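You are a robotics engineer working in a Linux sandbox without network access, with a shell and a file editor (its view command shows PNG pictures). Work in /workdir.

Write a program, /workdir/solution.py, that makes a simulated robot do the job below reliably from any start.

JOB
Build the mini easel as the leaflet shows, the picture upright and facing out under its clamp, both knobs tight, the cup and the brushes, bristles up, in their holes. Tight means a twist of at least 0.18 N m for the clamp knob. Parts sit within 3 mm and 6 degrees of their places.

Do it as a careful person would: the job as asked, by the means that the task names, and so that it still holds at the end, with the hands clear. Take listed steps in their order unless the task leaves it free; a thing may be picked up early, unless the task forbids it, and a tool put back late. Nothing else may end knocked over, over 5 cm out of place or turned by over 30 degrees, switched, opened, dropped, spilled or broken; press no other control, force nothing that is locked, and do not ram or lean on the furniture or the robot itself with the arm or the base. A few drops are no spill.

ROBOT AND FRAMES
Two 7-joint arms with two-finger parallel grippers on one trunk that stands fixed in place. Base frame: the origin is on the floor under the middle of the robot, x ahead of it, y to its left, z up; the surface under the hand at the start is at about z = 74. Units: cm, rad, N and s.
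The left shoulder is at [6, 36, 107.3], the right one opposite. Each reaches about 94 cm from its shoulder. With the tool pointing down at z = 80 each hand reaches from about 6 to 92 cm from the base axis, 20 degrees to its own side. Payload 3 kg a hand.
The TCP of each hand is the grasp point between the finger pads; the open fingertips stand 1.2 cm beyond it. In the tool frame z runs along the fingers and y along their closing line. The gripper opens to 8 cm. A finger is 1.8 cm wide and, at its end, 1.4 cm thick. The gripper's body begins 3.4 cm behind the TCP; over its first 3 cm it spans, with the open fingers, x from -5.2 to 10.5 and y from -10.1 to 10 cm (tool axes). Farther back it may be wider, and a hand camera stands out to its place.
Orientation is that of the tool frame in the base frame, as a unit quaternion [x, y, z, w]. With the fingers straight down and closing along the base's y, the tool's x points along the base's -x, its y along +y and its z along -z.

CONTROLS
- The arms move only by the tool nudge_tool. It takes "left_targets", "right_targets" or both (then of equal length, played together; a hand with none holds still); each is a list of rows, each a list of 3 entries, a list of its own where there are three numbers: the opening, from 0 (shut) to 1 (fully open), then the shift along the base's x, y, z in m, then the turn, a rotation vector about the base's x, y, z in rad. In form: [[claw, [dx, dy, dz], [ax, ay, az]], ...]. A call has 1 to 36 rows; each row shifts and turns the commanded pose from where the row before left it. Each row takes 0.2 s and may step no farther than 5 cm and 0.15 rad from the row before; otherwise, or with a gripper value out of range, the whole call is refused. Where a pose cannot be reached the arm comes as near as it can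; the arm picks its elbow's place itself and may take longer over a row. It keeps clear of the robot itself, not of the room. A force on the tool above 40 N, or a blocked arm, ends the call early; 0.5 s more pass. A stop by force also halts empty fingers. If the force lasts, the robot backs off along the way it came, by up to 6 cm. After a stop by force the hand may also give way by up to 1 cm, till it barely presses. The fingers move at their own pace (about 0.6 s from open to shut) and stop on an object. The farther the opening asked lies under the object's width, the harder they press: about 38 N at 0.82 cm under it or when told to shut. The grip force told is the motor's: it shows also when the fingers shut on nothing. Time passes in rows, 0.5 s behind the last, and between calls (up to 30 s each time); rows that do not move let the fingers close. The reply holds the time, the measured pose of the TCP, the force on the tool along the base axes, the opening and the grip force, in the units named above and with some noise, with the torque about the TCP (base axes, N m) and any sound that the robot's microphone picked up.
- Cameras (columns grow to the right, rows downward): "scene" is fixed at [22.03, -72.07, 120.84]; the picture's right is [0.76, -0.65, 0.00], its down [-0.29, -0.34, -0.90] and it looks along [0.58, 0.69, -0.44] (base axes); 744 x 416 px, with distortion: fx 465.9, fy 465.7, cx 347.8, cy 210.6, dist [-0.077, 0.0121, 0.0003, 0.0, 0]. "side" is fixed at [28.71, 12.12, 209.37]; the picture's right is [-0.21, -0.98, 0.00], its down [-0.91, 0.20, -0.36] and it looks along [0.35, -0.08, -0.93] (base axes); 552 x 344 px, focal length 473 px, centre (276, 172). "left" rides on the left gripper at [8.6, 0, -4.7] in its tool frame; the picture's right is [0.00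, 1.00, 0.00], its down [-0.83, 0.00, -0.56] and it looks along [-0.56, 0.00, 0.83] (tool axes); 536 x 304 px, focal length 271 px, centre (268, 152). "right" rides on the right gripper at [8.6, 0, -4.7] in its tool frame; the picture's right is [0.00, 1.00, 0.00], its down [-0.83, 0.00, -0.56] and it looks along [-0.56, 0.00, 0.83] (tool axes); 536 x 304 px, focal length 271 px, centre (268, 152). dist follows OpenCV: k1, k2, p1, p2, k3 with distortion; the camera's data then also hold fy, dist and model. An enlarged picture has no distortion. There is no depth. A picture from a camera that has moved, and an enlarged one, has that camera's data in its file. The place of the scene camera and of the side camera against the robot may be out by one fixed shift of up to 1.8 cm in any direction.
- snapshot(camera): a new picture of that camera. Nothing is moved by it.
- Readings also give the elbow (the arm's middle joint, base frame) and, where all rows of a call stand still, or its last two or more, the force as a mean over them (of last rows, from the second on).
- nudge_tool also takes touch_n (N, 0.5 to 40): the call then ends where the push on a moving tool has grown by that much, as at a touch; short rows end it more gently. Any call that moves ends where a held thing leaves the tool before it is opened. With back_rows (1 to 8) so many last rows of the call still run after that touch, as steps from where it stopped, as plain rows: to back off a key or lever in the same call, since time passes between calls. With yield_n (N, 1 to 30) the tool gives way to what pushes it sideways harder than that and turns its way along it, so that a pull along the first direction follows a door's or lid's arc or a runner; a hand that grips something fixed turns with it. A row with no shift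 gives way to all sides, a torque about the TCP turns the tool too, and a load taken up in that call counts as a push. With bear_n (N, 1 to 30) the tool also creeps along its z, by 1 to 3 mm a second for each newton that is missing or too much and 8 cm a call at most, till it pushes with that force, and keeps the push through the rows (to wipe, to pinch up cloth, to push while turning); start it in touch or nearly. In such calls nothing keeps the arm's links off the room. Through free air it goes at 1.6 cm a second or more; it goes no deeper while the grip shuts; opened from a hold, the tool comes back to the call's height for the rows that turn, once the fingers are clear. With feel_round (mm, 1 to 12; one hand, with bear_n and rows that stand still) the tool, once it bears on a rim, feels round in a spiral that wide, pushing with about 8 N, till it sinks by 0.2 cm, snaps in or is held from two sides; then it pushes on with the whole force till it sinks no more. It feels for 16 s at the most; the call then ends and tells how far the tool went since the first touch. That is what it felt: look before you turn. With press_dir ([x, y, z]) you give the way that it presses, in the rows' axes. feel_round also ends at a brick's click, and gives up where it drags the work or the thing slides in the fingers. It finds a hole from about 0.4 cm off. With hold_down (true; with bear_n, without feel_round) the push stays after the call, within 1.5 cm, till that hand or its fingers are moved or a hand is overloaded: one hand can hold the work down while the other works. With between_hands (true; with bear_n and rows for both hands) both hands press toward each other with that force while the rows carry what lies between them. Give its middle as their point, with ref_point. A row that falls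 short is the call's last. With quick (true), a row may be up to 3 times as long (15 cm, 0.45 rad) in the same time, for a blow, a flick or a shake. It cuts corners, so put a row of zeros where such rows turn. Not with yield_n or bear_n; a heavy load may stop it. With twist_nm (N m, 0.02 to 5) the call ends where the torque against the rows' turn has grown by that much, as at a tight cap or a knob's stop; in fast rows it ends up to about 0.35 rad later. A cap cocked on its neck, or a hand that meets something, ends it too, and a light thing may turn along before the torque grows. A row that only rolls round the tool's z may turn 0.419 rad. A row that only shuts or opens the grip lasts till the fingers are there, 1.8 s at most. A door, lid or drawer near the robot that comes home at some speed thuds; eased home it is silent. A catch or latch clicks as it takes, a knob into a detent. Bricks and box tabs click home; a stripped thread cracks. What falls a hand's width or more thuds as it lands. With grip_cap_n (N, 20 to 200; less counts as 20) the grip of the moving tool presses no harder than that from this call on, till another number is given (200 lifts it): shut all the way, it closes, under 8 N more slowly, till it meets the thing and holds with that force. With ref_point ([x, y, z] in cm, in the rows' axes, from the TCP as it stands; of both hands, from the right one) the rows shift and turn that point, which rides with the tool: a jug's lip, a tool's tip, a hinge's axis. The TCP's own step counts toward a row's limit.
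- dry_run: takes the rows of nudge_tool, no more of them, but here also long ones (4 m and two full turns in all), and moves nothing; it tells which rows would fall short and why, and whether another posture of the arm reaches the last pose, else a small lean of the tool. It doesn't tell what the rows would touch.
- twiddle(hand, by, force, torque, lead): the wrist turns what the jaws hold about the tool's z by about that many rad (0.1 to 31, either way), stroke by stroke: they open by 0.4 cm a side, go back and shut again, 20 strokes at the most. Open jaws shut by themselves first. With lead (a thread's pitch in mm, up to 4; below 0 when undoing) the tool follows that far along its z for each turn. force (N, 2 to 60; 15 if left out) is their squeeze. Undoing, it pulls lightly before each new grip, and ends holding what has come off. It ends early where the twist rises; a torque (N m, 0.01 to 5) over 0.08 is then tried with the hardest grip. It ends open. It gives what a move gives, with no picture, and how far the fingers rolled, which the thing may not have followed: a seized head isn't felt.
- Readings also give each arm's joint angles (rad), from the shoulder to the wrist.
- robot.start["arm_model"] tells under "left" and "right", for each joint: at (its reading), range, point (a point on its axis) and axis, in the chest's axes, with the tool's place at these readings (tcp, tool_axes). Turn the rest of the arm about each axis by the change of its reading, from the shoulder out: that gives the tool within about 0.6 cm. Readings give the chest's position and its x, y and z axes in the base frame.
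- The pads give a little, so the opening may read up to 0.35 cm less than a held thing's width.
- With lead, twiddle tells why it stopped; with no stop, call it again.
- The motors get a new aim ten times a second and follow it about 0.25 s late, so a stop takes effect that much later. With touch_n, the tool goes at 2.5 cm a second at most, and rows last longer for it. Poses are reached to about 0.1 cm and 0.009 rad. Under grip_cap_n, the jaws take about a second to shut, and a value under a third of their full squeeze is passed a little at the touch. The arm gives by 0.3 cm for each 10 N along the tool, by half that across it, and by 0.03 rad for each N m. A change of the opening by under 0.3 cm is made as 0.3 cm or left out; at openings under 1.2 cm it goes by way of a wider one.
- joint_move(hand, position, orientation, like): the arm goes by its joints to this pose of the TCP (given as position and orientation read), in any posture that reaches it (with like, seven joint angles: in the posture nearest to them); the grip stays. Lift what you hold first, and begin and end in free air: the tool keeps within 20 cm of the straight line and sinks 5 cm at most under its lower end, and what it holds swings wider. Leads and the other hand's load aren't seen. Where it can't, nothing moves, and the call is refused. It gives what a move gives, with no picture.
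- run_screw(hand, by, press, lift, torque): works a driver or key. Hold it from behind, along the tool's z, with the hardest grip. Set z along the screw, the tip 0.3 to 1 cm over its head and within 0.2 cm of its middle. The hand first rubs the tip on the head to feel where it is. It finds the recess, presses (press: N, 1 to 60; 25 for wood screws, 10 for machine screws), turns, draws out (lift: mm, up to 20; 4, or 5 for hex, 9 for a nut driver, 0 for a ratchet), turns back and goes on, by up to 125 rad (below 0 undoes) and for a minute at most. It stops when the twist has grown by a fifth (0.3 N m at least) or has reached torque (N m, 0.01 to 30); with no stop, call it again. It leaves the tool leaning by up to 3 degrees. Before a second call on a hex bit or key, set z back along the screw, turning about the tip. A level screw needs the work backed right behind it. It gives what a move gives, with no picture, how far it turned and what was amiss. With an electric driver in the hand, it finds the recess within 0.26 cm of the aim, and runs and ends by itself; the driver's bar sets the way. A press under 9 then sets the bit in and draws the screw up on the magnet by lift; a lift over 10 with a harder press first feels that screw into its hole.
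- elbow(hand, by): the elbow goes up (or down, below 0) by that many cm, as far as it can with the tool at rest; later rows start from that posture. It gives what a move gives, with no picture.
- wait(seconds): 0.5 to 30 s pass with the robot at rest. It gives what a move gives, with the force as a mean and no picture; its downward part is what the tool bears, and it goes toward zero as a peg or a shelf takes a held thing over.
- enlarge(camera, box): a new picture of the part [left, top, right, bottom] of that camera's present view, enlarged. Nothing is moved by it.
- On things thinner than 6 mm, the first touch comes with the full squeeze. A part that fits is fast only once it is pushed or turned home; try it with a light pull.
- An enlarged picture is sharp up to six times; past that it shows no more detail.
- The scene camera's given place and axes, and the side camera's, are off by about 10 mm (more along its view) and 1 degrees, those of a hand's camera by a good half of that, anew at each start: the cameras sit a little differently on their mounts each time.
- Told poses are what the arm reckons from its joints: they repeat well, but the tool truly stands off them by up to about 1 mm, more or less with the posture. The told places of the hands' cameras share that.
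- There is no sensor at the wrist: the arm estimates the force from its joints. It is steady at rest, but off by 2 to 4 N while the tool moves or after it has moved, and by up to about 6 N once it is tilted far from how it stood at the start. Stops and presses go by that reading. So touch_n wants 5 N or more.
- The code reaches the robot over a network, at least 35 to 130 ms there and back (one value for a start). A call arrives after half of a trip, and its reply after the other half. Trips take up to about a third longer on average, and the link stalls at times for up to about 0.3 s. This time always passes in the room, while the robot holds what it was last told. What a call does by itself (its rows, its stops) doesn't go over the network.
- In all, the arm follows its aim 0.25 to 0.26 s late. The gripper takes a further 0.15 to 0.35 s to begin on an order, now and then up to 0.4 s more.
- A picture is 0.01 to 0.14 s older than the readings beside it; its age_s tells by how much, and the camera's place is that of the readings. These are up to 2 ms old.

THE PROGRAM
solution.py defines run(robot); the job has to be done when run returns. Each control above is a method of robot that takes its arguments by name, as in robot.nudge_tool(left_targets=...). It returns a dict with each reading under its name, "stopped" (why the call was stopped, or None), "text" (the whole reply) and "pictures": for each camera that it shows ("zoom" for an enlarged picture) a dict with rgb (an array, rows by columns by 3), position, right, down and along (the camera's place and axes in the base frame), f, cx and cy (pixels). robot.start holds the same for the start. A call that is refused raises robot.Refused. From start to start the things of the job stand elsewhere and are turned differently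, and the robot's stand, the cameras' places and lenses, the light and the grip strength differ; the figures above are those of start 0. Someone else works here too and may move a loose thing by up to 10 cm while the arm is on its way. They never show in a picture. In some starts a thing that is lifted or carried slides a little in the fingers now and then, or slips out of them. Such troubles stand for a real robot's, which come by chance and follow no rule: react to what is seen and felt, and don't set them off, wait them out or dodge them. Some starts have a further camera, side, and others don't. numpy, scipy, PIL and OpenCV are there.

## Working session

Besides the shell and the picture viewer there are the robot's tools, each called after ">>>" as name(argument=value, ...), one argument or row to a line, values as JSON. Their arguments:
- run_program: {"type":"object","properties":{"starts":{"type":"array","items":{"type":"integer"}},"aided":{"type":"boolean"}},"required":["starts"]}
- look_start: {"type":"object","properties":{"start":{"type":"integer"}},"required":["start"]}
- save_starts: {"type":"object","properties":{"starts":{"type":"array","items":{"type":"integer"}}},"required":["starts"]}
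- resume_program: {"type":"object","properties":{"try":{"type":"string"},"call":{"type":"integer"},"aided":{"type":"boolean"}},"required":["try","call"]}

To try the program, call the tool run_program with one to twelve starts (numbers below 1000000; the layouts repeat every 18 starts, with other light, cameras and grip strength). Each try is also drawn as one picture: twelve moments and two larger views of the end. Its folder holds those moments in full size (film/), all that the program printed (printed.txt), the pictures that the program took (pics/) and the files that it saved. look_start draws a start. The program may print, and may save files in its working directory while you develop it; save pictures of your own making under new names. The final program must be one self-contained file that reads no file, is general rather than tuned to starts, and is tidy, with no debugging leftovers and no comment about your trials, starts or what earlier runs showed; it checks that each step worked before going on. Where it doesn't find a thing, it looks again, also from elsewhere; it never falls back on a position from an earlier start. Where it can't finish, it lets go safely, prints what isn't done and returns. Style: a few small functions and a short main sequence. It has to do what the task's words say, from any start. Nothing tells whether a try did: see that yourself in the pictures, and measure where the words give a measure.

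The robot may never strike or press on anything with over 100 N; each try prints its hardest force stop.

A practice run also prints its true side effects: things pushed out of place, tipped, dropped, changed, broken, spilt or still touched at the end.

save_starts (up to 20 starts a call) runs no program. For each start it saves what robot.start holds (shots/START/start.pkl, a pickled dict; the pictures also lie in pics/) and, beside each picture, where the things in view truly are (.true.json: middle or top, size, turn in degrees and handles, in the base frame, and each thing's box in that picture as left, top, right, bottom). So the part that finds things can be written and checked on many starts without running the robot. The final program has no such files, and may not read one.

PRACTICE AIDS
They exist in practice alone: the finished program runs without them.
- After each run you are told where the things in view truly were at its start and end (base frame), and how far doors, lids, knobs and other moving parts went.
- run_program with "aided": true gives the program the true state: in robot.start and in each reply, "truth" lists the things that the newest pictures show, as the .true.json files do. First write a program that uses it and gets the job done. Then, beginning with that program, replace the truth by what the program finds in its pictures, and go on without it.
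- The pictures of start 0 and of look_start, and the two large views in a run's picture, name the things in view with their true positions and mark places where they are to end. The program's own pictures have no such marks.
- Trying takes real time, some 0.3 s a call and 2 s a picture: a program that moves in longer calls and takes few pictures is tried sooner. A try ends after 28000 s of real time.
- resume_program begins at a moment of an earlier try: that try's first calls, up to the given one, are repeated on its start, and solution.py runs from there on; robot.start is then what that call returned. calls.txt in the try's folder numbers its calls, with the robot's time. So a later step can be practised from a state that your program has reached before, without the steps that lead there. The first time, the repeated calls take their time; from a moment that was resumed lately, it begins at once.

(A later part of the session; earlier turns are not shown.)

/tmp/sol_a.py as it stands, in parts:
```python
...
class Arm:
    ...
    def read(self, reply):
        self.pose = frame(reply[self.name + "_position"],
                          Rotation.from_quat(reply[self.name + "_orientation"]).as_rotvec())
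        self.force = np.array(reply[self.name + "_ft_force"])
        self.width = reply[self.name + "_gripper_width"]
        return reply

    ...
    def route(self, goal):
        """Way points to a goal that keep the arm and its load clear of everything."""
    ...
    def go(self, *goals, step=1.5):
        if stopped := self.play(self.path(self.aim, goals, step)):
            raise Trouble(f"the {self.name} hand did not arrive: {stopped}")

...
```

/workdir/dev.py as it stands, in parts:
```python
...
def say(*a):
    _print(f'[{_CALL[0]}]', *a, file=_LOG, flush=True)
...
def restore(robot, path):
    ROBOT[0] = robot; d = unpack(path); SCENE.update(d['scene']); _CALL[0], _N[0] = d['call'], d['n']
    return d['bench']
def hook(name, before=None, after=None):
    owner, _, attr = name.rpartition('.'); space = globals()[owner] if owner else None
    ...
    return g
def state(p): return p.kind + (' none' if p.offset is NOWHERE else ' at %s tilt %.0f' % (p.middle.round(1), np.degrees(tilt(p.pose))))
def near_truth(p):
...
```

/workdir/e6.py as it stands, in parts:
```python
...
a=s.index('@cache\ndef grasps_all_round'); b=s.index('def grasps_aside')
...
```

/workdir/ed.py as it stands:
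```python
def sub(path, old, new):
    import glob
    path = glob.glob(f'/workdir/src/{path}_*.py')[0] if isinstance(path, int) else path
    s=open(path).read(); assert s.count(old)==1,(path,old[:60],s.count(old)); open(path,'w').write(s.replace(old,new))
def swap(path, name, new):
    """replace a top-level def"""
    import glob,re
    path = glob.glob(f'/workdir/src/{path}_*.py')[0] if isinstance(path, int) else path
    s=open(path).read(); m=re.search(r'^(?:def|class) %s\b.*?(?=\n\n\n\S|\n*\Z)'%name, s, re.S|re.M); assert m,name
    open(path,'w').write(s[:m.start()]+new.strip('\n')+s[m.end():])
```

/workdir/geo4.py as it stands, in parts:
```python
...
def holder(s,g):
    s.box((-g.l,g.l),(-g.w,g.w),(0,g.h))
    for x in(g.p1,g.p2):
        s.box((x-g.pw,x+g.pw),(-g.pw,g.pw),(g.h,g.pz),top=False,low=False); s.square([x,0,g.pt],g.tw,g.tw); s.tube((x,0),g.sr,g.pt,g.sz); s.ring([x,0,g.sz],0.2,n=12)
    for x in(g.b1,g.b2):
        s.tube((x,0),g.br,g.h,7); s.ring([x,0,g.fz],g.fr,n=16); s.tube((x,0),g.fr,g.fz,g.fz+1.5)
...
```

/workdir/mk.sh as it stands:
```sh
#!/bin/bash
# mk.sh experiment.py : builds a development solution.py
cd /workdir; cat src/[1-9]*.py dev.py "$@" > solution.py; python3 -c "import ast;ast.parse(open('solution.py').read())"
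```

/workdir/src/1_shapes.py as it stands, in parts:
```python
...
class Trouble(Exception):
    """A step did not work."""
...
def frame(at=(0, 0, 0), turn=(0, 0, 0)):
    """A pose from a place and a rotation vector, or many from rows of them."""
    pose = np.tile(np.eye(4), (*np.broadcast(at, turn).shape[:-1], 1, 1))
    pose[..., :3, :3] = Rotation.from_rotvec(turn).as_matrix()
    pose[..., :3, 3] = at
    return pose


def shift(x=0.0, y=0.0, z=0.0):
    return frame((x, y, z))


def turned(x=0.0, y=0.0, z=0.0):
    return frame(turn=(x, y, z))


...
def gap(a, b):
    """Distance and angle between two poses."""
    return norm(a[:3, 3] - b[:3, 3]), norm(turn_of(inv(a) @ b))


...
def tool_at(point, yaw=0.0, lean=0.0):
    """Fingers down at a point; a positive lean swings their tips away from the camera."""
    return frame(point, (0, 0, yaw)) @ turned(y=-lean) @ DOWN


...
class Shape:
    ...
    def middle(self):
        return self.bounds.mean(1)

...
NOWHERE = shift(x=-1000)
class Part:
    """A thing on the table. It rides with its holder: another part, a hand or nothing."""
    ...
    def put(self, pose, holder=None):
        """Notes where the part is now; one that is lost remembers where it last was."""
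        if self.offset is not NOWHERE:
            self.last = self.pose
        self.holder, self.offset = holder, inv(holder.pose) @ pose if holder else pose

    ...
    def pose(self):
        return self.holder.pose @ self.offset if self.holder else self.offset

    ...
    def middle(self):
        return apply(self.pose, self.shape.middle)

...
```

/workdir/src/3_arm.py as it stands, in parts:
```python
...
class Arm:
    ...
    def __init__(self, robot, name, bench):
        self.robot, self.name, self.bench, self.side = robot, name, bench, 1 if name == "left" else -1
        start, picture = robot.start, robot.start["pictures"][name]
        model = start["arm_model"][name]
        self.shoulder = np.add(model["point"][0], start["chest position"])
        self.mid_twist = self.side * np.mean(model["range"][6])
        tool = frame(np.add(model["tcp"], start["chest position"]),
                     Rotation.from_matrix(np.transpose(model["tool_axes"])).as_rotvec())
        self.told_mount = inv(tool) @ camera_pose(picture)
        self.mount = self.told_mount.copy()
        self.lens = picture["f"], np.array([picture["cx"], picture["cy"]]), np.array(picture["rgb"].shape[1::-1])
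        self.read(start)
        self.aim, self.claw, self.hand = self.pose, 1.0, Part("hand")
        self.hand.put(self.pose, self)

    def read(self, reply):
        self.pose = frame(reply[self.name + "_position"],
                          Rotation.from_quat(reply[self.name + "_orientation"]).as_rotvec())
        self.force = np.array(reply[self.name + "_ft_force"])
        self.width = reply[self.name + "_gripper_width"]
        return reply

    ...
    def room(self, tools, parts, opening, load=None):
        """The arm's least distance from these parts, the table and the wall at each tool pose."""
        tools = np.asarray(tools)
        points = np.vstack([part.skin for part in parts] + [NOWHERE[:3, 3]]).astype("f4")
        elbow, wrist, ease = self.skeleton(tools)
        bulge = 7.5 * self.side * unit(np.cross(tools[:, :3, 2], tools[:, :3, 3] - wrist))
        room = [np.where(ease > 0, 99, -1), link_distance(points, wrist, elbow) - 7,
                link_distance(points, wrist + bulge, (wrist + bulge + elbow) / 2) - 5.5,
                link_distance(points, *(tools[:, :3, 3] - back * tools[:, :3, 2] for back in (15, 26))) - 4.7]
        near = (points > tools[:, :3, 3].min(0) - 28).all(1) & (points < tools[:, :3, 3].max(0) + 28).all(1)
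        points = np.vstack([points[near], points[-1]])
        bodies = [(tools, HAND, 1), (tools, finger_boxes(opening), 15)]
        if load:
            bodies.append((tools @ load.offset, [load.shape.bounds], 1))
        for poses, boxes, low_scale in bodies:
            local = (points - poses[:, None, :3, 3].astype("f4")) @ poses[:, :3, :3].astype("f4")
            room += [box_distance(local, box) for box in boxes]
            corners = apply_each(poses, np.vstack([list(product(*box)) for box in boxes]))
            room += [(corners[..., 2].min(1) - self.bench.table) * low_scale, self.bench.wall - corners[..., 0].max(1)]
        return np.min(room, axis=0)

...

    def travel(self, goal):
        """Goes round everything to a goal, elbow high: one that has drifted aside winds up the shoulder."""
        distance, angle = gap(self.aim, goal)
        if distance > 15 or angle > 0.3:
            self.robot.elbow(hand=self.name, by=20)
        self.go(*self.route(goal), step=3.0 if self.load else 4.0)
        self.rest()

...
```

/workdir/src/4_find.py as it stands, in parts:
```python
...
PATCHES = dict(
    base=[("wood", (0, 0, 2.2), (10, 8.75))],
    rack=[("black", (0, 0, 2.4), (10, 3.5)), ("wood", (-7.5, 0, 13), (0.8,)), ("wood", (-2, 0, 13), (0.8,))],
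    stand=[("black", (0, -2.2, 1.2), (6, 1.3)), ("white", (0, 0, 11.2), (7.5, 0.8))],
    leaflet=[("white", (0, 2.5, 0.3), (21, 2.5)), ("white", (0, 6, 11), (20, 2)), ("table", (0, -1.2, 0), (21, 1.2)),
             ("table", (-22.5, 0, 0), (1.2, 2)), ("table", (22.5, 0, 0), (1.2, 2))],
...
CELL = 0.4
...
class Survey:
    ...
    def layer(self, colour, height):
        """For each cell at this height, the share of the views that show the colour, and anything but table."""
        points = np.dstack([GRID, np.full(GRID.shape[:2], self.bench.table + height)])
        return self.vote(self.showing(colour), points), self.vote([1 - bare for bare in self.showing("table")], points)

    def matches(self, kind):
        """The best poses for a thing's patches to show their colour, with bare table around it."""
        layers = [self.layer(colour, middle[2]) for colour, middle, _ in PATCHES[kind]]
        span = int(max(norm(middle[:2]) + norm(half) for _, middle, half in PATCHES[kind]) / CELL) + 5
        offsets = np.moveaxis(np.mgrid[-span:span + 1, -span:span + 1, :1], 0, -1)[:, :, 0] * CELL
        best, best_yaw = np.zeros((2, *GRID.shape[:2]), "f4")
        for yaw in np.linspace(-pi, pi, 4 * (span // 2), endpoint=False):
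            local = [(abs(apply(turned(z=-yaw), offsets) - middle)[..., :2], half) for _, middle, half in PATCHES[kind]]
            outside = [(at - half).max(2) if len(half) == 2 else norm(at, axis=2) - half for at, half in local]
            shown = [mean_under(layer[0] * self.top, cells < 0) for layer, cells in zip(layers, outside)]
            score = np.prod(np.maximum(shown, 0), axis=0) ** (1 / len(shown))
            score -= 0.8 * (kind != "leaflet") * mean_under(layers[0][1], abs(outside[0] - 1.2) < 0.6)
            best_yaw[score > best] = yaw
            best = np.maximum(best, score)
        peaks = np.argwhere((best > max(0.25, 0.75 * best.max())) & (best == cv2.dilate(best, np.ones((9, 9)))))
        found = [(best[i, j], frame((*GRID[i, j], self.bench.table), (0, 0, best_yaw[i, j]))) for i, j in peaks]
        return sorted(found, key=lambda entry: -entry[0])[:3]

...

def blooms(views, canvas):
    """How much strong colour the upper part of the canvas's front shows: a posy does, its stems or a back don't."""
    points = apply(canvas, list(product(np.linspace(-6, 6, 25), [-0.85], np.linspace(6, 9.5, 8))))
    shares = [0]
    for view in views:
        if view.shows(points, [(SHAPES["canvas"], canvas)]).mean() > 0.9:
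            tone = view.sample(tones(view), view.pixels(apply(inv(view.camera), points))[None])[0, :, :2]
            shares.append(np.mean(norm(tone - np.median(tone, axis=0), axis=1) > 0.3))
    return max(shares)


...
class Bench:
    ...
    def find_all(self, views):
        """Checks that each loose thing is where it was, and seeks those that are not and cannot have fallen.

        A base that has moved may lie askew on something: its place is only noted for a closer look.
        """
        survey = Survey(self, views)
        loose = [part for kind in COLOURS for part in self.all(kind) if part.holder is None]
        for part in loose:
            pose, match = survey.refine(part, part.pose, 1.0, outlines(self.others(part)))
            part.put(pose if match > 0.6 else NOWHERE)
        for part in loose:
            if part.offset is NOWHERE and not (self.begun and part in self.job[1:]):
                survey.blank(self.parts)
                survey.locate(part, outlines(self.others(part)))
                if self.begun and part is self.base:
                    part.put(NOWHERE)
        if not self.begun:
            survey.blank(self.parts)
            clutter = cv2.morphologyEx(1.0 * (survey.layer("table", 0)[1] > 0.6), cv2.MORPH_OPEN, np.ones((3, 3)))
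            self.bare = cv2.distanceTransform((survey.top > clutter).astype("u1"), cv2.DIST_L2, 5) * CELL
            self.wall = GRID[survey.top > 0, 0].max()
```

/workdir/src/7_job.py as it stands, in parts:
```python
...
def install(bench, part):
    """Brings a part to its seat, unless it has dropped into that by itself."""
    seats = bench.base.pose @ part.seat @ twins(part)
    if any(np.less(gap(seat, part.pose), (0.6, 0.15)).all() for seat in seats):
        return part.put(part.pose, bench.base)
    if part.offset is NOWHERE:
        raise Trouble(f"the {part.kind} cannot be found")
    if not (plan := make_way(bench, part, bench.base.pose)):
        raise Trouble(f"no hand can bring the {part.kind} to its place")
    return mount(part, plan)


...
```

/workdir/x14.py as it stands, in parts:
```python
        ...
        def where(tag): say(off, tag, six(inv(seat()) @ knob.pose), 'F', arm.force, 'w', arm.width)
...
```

>>> resume_program(
  try="049_start71",
  call=1319,
  aided=true,
)

```text
start 71: the program ran to its end; ended at 2352 s after 33 calls; force stops 0; side effects: easel ledge is still touched; picture: runs/050_start71/film.png
truly, at the start (base frame, cm): easel base middle [70.2, 7.7, 76.7], turned 174.0 degrees; easel post middle [64.2, 40.8, 85.7], turned -112.0 degrees; spacer block middle [35.6, 14.6, 75.1], turned -93.0 degrees; stubby brush middle [60.3, 31.1, 81.1], turned -112.0 degrees; easel post middle [62.2, 35.7, 85.7], turned -112.0 degrees; spacer block middle [33.5, 24.1, 75.1], turned 60.0 degrees; stubby brush middle [58.6, 26.9, 81.1], turned -112.0 degrees; canvas ledge middle [48.1, 13.8, 74.9], turned 19.0 degrees; posy canvas middle [60.7, -28.2, 80.1], turned -98.0 degrees; canvas clamp middle [48.2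, -35.4, 74.8], turned 79.0 degrees; top rail middle [42.2, -15.0, 74.6], turned 97.0 degrees; dipping cup middle [51.6, -7.9, 76.4], turned -145.0 degrees; clamp knob middle [34.6, -17.8, 74.9], turned 85.0 degrees; clamp knob middle [40.2, -0.8, 74.9], turned 86.0 degrees; canvas holder middle [60.7, -28.2, 75.3], turned -98.0 degrees; parts holder middle [61.4, 33.9, 75.5], turned -112.0 degrees
truly, at the end (base frame, cm): easel base middle [53.9, 8.0, 76.7], turned -91.0 degrees; easel post middle [58.7, 2.0, 86.8], turned 89.0 degrees; spacer block middle [57.5, 2.0, 80.2], turned -90.0 degrees; stubby brush middle [62.2, 28.4, 81.2], turned -118.0 degrees; easel post middle [58.8, 14.0, 86.8], turned 179.0 degrees; spacer block middle [57.6, 14.0, 80.2], turned 89.0 degrees; stubby brush middle [60.1, 24.3, 81.2], turned -116.0 degrees; canvas ledge middle [52.5, 7.7, 105.2], turned -93.0 degrees; posy canvas middle [60.7, -28.2, 80.1], turned -98.0 degrees; canvas clamp middle [42.0, -44.0, 74.8], turned -37.0 degrees; top rail middle [42.2, -15.0, 74.6], turned 97.0 degrees; dipping cup middle [51.6, -7.9, 76.4], turned -145.0 degrees; clamp knob middle [34.6, -17.8, 74.9], turned 85.0 degrees; clamp knob middle [40.2, -0.8, 74.9], turned 86.0 degrees; parts holder middle [63.1, 31.1, 75.5], turned -118.0 degrees
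```

```bash
cd /workdir && cat runs/050_start71/log.txt | cut -c1-250
```

```text
[1323] start [ 2.32 -0.31 -1.82  2.57  2.36  1.   -1.28] elbow [19.77, -39.11, 136.69] [47.31 -1.02 99.12] [ 0.4   0.92 -0.01]
[1324] elbow [ 2.41 -0.22 -1.91  2.58  2.38  1.06 -1.22] elbow [18.31, -36.6, 137.51] [47.31 -1.03 99.13] [ 0.4   0.91 -0.01]
[1325] every row is in reach
[1327] 0 [ 2.41 -0.2  -1.9   2.57  2.37  1.03 -1.21] elbow [17.79, -36.19, 137.71] [47.45 -0.9  99.23] [ 0.39  0.92 -0.04]
[1329] 3 [ 2.41 -0.14 -1.87  2.56  2.38  0.97 -1.22] elbow [16.29, -34.7, 138.32] [47.59 -0.59 99.5 ] [ 0.4   0.91 -0.09]
[1331] 6 [ 2.41 -0.06 -1.84  2.52  2.36  0.88 -1.22] elbow [14.4, -32.8, 138.7] [47.86 -0.02 99.87] [ 0.38  0.9  -0.19]
[1333] 9 [ 2.42 -0.   -1.81  2.47  2.28  0.75 -1.23] elbow [12.78, -31.33, 138.89] [ 48.24   0.56 100.38] [ 0.36  0.88 -0.3 ]
[1335] 12 [ 2.43 -0.02 -1.77  2.4   2.12  0.56 -1.23] elbow [12.89, -31.31, 138.88] [ 48.72   1.3  100.93] [ 0.33  0.84 -0.43]
[1337] 15 [ 2.53 -0.08 -1.8   2.33  1.85  0.36 -1.18] elbow [14.21, -31.99, 138.6] [ 49.29   2.19 101.53] [ 0.29  0.78 -0.56]
[1339] 18 [ 2.55 -0.12 -1.78  2.33  1.34  0.26 -0.9 ] elbow [15.11, -32.4, 138.52] [ 49.71   2.99 102.12] [ 0.23  0.69 -0.69]
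[1341] 21 [ 2.58 -0.14 -1.84  2.31  0.75  0.31 -0.56] elbow [15.72, -32.6, 138.29] [ 50.29   3.87 102.8 ] [ 0.17  0.59 -0.79]
[1343] 24 [ 2.62 -0.2  -1.9   2.22  0.27  0.47 -0.35] elbow [17.69, -33.69, 137.7] [ 50.84   4.72 103.45] [ 0.1   0.47 -0.88]
[1345] 27 [ 2.66 -0.33 -1.91  2.09 -0.08  0.68 -0.26] elbow [20.81, -35.0, 136.4] [ 51.32   5.48 104.07] [ 0.03  0.35 -0.94]
[1347] 30 [ 2.73 -0.45 -1.92  1.94 -0.28  0.9  -0.28] elbow [24.02, -35.3, 134.51] [ 51.7    6.28 104.6 ] [-0.03  0.24 -0.97]
[1349] 33 [ 2.82 -0.56 -1.93  1.8  -0.4   1.11 -0.34] elbow [26.7, -34.8, 132.51] [ 52.04   6.81 105.04] [-0.09  0.14 -0.99]
[1351] 36 [ 2.85 -0.69 -1.87  1.68 -0.53  1.28 -0.37] elbow [29.41, -34.7, 130.1] [ 52.35   7.27 105.37] [-0.13  0.08 -0.99]
[1353] 39 [ 2.85 -0.9  -1.72  1.59 -0.74  1.47 -0.31] elbow [32.78, -35.39, 126.0] [ 52.46   7.58 105.54] [-0.15  0.03 -0.99]
[1355] 42 [ 2.86 -1.   -1.64  1.56 -0.83  1.54 -0.28] elbow [34.1, -35.59, 123.91] [ 52.58   7.58 105.6 ] [-0.16  0.03 -0.99]
```

```bash
cd /workdir && cat > e2.py <<'E'
from ed import *
sub(3,'''        self.aim, self.claw, self.hand = self.pose, 1.0, Part("hand")
''','''        self.aim, self.claw, self.hand, self.plain_joints = self.pose, 1.0, Part("hand"), self.joints
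''')
sub(3,'''        self.force = np.array(reply[self.name + "_ft_force"])
        self.width = reply[self.name + "_gripper_width"]
''','''        self.width, self.joints = reply[self.name + "_gripper_width"], list(reply[self.name + "_joint angles"])
''')
sub(3,'''    def travel(self, goal):
        """Goes round everything to a goal, elbow high: one that has drifted aside winds up the shoulder."""
        distance, angle = gap(self.aim, goal)
        if distance > 15 or angle > 0.3:
            self.robot.elbow(hand=self.name, by=20)
''','''    def unwind(self):
        """Turns a wound-up shoulder back; high over the table, since the tool swings meanwhile."""
        high = shift(z=max(0, self.bench.table + 45 - self.aim[2, 3])) @ self.aim
        self.go(*self.route(high), step=3.0)
        self.read(self.robot.joint_move(hand=self.name, position=high[:3, 3].tolist(), like=self.plain_joints,
                                        orientation=Rotation.from_matrix(high[:3, :3]).as_quat().tolist()))
        self.aim = self.pose

    def travel(self, goal):
        """Goes round everything to a goal, elbow high: one that has drifted aside winds up the shoulder."""
        distance, angle = gap(self.aim, goal)
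        if distance > 15 or angle > 0.3:
            self.robot.elbow(hand=self.name, by=20)
            if abs(self.joints[0]) > 2.0:
                with suppress(Trouble, self.robot.Refused):
                    self.unwind()
''')
sub('dev.py',"def state(p):","hook('Arm.read', None, lambda r, arm, reply: setattr(arm, 'force', np.array(reply[arm.name + '_ft_force'])))\nhook('Arm.unwind', lambda arm: say('  UNWIND', arm.name, np.array(arm.joints), arm.pose[:3, 3]), lambda r, arm: say('  unwound', np.array(arm.joints)))\ndef state(p):")
sub('dev.py',"    return d['bench']\ndef hook","    for a in d['bench'].arms: a.plain_joints = getattr(a, 'plain_joints', [0.08, -0.2, 0.09, 2.4, 0.02, 0.95, 0.16]); a.read(robot.wait(seconds=0.5)) if robot else None\n    return d['bench']\ndef hook")
E
python3 e2.py
cat > x21.py <<'E'
@traced
def run(robot):
    b=restore(robot,'/workdir/runs/049_start71/c1322.pkl'); arm=b.arms[1]; goal=frame((52.48,7.54,105.51),(0,-0.17,0))@tool_at((0,0,0),0.0)
    arm.aim=arm.pose
    def tellj(tag): say(tag, np.array(arm.joints), arm.pose[:3,3], arm.pose[:3,2])
    tellj('start')
    try: arm.unwind()
    except robot.Refused as e: say('refused',e)
    tellj('unwound')
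    arm.travel(goal); tellj('there')
E
./mk.sh x21.py
```

```text
(no output)
```

>>> resume_program(
  try="049_start71",
  call=1319,
  aided=true,
)

```text
start 71: the program ran to its end; ended at 2329 s after 7 calls; force stops 0; side effects: easel ledge is still touched; picture: runs/051_start71/film.png
truly, at the start (base frame, cm): easel base middle [70.2, 7.7, 76.7], turned 174.0 degrees; easel post middle [64.2, 40.8, 85.7], turned -112.0 degrees; spacer block middle [35.6, 14.6, 75.1], turned -93.0 degrees; stubby brush middle [60.3, 31.1, 81.1], turned -112.0 degrees; easel post middle [62.2, 35.7, 85.7], turned -112.0 degrees; spacer block middle [33.5, 24.1, 75.1], turned 60.0 degrees; stubby brush middle [58.6, 26.9, 81.1], turned -112.0 degrees; canvas ledge middle [48.1, 13.8, 74.9], turned 19.0 degrees; posy canvas middle [60.7, -28.2, 80.1], turned -98.0 degrees; canvas clamp middle [48.2, -35.4, 74.8], turned 79.0 degrees; top rail middle [42.2, -15.0, 74.6], turned 97.0 degrees; dipping cup middle [51.6, -7.9, 76.4], turned -145.0 degrees; clamp knob middle [34.6, -17.8, 74.9], turned 85.0 degrees; clamp knob middle [40.2, -0.8, 74.9], turned 86.0 degrees; canvas holder middle [60.7, -28.2, 75.3], turned -98.0 degrees; parts holder middle [61.4, 33.9, 75.5], turned -112.0 degrees
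truly, at the end (base frame, cm): easel base middle [53.9, 8.0, 76.7], turned -91.0 degrees; easel post middle [58.7, 2.0, 86.8], turned 89.0 degrees; spacer block middle [57.5, 2.0, 80.2], turned -90.0 degrees; stubby brush middle [62.2, 28.4, 81.2], turned -118.0 degrees; easel post middle [58.8, 14.0, 86.8], turned 179.0 degrees; spacer block middle [57.6, 14.0, 80.2], turned 89.0 degrees; stubby brush middle [60.1, 24.3, 81.2], turned -116.0 degrees; canvas ledge middle [52.7, 7.5, 105.0], turned 180.0 degrees; posy canvas middle [60.7, -28.2, 80.1], turned -98.0 degrees; canvas clamp middle [42.0, -44.0, 74.8], turned -37.0 degrees; top rail middle [42.2, -15.0, 74.6], turned 97.0 degrees; dipping cup middle [51.6, -7.9, 76.4], turned -145.0 degrees; clamp knob middle [34.6, -17.8, 74.9], turned 85.0 degrees; clamp knob middle [40.2, -0.8, 74.9], turned 86.0 degrees; parts holder middle [63.1, 31.1, 75.5], turned -118.0 degrees
```

```bash
cd /workdir && cat runs/051_start71/log.txt | cut -c1-350; tail -12 runs/051_start71/calls.txt
```

```text
[1324] start [ 2.32 -0.31 -1.82  2.57  2.36  1.   -1.28] [47.32 -1.   99.12] [ 0.4   0.92 -0.01]
[1324]   UNWIND right [ 2.32 -0.31 -1.82  2.57  2.36  1.   -1.28] [47.32 -1.   99.12]
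[1326]   unwound [ 0.84 -0.37 -0.23  2.49  2.26  0.7  -0.74]
[1326] unwound [ 0.84 -0.37 -0.23  2.49  2.26  0.7  -0.74] [ 47.32  -0.97 119.06] [ 0.41  0.91 -0.02]
[1329] there [ 0.71  0.22  0.08  1.86 -0.16  0.95  0.87] [ 52.43   7.5  105.41] [ 0.16  0.01 -0.99]
1315 2311.9 s wait
1316 2313.1 s nudge_tool
1317 2314.2 s wait
1318 2314.3 s enlarge
1319 2314.5 s enlarge
1320 2315.6 s wait
1321 2316.8 s wait
1322 2319.4 s nudge_tool
1323 2321.6 s joint_move
1324 2322.5 s elbow
1325 2328.2 s nudge_tool
1326 2329.3 s wait
```

```bash
cd /workdir && cat > e3.py <<'E'
from ed import *
sub(3,"room = [np.where(ease > 0, 99, -1), link_distance","room = [15 * ease, link_distance")
sub(3,'''The arm's least distance from these parts, the table and the wall at each tool pose.''','''The arm's least distance from these parts, the table, the wall and the end of its reach at each tool pose.''')
sub(4,'''        layers = [self.layer(colour, middle[2]) for colour, middle, _ in PATCHES[kind]]
        span = int(max(norm(middle[:2]) + norm(half) for _, middle, half in PATCHES[kind]) / CELL) + 5
''','''        patches = PATCHES[kind][:1 if self.bench.begun and kind != "leaflet" else None]
        layers = [self.layer(colour, middle[2]) for colour, middle, _ in patches]
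        span = int(max(norm(middle[:2]) + norm(half) for _, middle, half in patches) / CELL) + 5
''')
sub(4,"half) for _, middle, half in PATCHES[kind]]","half) for _, middle, half in patches]")
sub(4,'''The best poses for a thing's patches to show their colour, with bare table around it.''','''The best poses for a thing's patches to show their colour, with bare table around it. A holder may be empty by now.''')
sub(4,'''                if self.begun and part is self.base:
                    part.put(NOWHERE)
''','''                if self.begun:
                    flips = [part.pose, part.pose @ turned(z=pi)] if part.offset is not NOWHERE else [part.last]
                    part.put(min(flips, key=lambda pose: gap(pose, part.last)[1]))
                if self.begun and part is self.base:
                    part.put(NOWHERE)
''')
sub(7,'''        raise Trouble(f"no hand can bring the {part.kind} to its place")
''','''        part.put(NOWHERE)
        raise Trouble(f"no hand can bring the {part.kind} to its place")
''')
E
python3 e3.py; grep -n "def find_all" -A28 src/4_find.py
```

```text
258:    def find_all(self, views):
259-        """Checks that each loose thing is where it was, and seeks those that are not and cannot have fallen.
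260-
261-        A base that has moved may lie askew on something: its place is only noted for a closer look.
262-        """
263-        survey = Survey(self, views)
264-        loose = [part for kind in COLOURS for part in self.all(kind) if part.holder is None]
265-        for part in loose:
266-            pose, match = survey.refine(part, part.pose, 1.0, outlines(self.others(part)))
267-            part.put(pose if match > 0.6 else NOWHERE)
268-        for part in loose:
269-            if part.offset is NOWHERE and not (self.begun and part in self.job[1:]):
270-                survey.blank(self.parts)
271-                survey.locate(part, outlines(self.others(part)))
272-                if self.begun:
273-                    flips = [part.pose, part.pose @ turned(z=pi)] if part.offset is not NOWHERE else [part.last]
274-                    part.put(min(flips, key=lambda pose: gap(pose, part.last)[1]))
275-                if self.begun and part is self.base:
276-                    part.put(NOWHERE)
277-        if not self.begun:
278-            survey.blank(self.parts)
279-            clutter = cv2.morphologyEx(1.0 * (survey.layer("table", 0)[1] > 0.6), cv2.MORPH_OPEN, np.ones((3, 3)))
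280-            self.bare = cv2.distanceTransform((survey.top > clutter).astype("u1"), cv2.DIST_L2, 5) * CELL
281-            self.wall = GRID[survey.top > 0, 0].max()
```

```bash
cd /workdir && cat > e4.py <<'E'
from ed import *
sub(4,'''                if self.begun:
                    flips = [part.pose, part.pose @ turned(z=pi)] if part.offset is not NOWHERE else [part.last]
                    part.put(min(flips, key=lambda pose: gap(pose, part.last)[1]))
                if self.begun and part is self.base:
                    part.put(NOWHERE)
''','''                if self.begun:
                    part.put(NOWHERE if part is self.base else shifted_holder(part))
''')
sub(4,'''def blooms(views, canvas):''','''def shifted_holder(holder):
    """The pose of a holder that was sought anew: it has not been turned round, and if it is hidden it has not moved."""
    if holder.offset is NOWHERE:
        return holder.last
    return holder.pose @ turned(z=pi * (holder.kind != "leaflet" and gap(holder.pose, holder.last)[1] > pi / 2))


def blooms(views, canvas):''')
E
python3 e4.py; ./mk.sh x10.py; cat x10.py; (timeout 500 python3 t8.py 0 1 2 3 4 5 6 7 8 > /tmp/t8a.txt 2>&1 & timeout 500 python3 t8.py 9 10 11 12 13 14 15 16 17 > /tmp/t8b.txt 2>&1; wait); cut -c1-200 /tmp/t8a.txt /tmp/t8b.txt | tail -40
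```

```text
run = traced(run)
Traceback (most recent call last):
  File "/workdir/t8.py", line 18, in <module>
    b=found(n); t0=time.time(); site=choose_site(b); t1=time.time(); out=[]
  File "/workdir/t8.py", line 3, in found
    d,b,views=load(n); f=pickle.load(open(f'/workdir/runs/found{n}.pkl','rb')); b.bare,b.wall=f['bare'],f['wall']
              ~~~~^^^
  File "<string>", line 4, in load
IndexError: list index out of range
Traceback (most recent call last):
  File "/workdir/t8.py", line 18, in <module>
    b=found(n); t0=time.time(); site=choose_site(b); t1=time.time(); out=[]
  File "/workdir/t8.py", line 3, in found
    d,b,views=load(n); f=pickle.load(open(f'/workdir/runs/found{n}.pkl','rb')); b.bare,b.wall=f['bare'],f['wall']
              ~~~~^^^
  File "<string>", line 4, in load
IndexError: list index out of range
```

```bash
cd /workdir && (timeout 560 python3 t8.py 18 19 20 21 22 23 24 25 26 > /tmp/t8a.txt 2>&1 & timeout 560 python3 t8.py 27 28 29 30 31 32 33 34 35 > /tmp/t8b.txt 2>&1; wait); cut -c1-170 /tmp/t8a.txt /tmp/t8b.txt | tail -40
```

```text
18 31/6s [58.  4.] spacer>(58,48) knob>(74,52) | baL0.6 poL0.9 poL0.9 spL0.6 spL0.7 leL0.7 caR0.5 clR0.6 raR0.5 knL0.8 knR0.6 cuL0.8 brL0.8 brL0.5
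19 40/5s [58.  0.] spacer>(54,36) cup>(66,-52) | baR1.0 poL0.9 poL0.9 spL0.6 spL0.5 leL0.8 caR0.6 clR0.7 raL0.8 knL0.8 knR0.8 cuR0.8 brL0.8 brL0.4
20 19/6s [58.  4.] cup>(42,52)* knob>(78,32) knob>(58,-40) | baL1.0 poL0.9 poL1.0 spL0.6 spL0.7 leL0.4 caR0.6 clL0.8 raL0.9 knL0.8 knR0.8 cuL0.7 brL0.9 brL0.5
21 37/4s [58. -8.] knob>(46,-52) | baL1.0 poL0.7 poL0.9 spR0.7 spR0.5 leL0.4 caR0.6 clR0.7 raR0.7 knR0.8 knR0.7 cuR0.8 brL0.9 brR0.6
22 27/7s [58. -4.] ledge>(54,48) knob>(58,-44) | baR0.7 poL0.9 poL1.0 spL0.4 spR0.7 leL0.8 caR0.6 clR0.7 raR0.8 knL0.7 knR0.8 cuR0.8 brL1.0 brR0.7
23 28/8s [54. 14.] spacer>(66,-36) cup>(50,-4)* knob>(50,48) | baL1.0 poL0.8 poL1.0 spL0.6 spR0.7 leL0.8 caR0.6 clL0.7 raL0.9 knL0.7 knL0.8 cuL0.8 brL0.9 brL0.6
24 37/5s [54. 14.] spacer>(58,48) spacer>(46,-36) | baL1.0 poL0.9 poL1.0 spL0.7 spR0.6 leL0.7 caR0.6 clL0.7 raL0.9 knL0.7 knL0.8 cuL0.8 brL0.9 brL0.6
25 39/6s [58.  0.] cup>(54,-48)* knob>(70,-52) | baR1.0 poL0.9 poL0.9 spL0.6 spR0.6 leL0.8 caR0.6 clR0.8 raL0.9 knL0.8 knR0.8 cuR0.8 brL0.8 brL0.4
26 54/4s [58. -4.] spacer>(50,-52) | baL1.0 poL0.9 poL1.0 spL0.6 spR0.6 leR0.6 caR0.6 clR0.5 raR0.7 knL0.8 knR0.7 cuL0.8 brL0.8 brL0.4
27 37/5s [50. 14.] spacer>(58,-40) knob>(66,52) | baL1.0 poL0.6 poL0.9 spL0.7 spR0.7 leL0.7 caR0.6 clL0.8 raL0.9 knL0.8 knR0.8 cuL0.6 brL0.7 brL0.5
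28 36/12s [58.  8.] spacer>(62,36) ledge>(78,48) cup>(74,-48)* rail>(50,-20) | baR0.5 poL0.9 poL0.9 spL0.6 spL0.7 leL0.8 caR0.6 clR0.4 raL0.9 knL0.7 knL0.7 cuR0.8 brL0.7 
29 35/10s [58.  8.] none:clamp knob>(42,0) | baL1.0 poL0.9 poL1.0 spL0.6 spR0.7 leL0.7 caR0.6 clamp>(54,-24) clL0.6 raL0.9 knL0.7 knL0.8 cuR0.8 brL1.0 brL0.6
30 32/3s [58. -4.] | baL1.0 poL0.9 poL1.0 spR0.7 spR0.6 leL0.7 caR0.6 clL0.8 raR0.7 knL0.8 knR0.7 cuL0.8 brL0.8 brL0.4
31 31/4s [58.  4.] cup>(62,-44) | baL0.7 poL0.9 poL1.0 spL0.6 spL0.7 leL0.8 caR0.6 clR0.8 raR0.5 knL0.8 knR0.8 cuR0.8 brL0.9 brL0.5
32 17/14s [58. -4.] ledge>(66,52) clamp>(78,-48) knob>(54,-24) cup>(58,28) | baL0.7 poL0.7 poL1.0 spL0.6 spR0.7 leL0.8 caR0.4 clR0.8 raR0.9 knL0.8 knR0.8 cuL0.8 brL0.9 br
33 29/4s [58.  0.] knob>(58,-44) | baL0.8 poL0.9 poL1.0 spL0.7 spR0.6 leL0.4 caR0.6 clR0.6 raL0.9 knL0.8 knR0.8 cuL0.8 brL0.8 brL0.4
34 31/3s [58.  4.] | baL1.0 poL0.9 poL1.0 spL0.6 spR0.7 leL0.7 caR0.6 clR0.7 raL0.9 knL0.8 knR0.8 cuR0.8 brL0.8 brL0.5
35 39/10s [58. -4.] clamp>(50,-44) cup>(42,36) | baL1.0 poL0.9 poL1.0 spR0.7 spR0.7 leL0.7 caR0.6 clR0.7 raR0.7 knL0.8 knR0.7 cuL0.7 brL1.0 brR0.7
```

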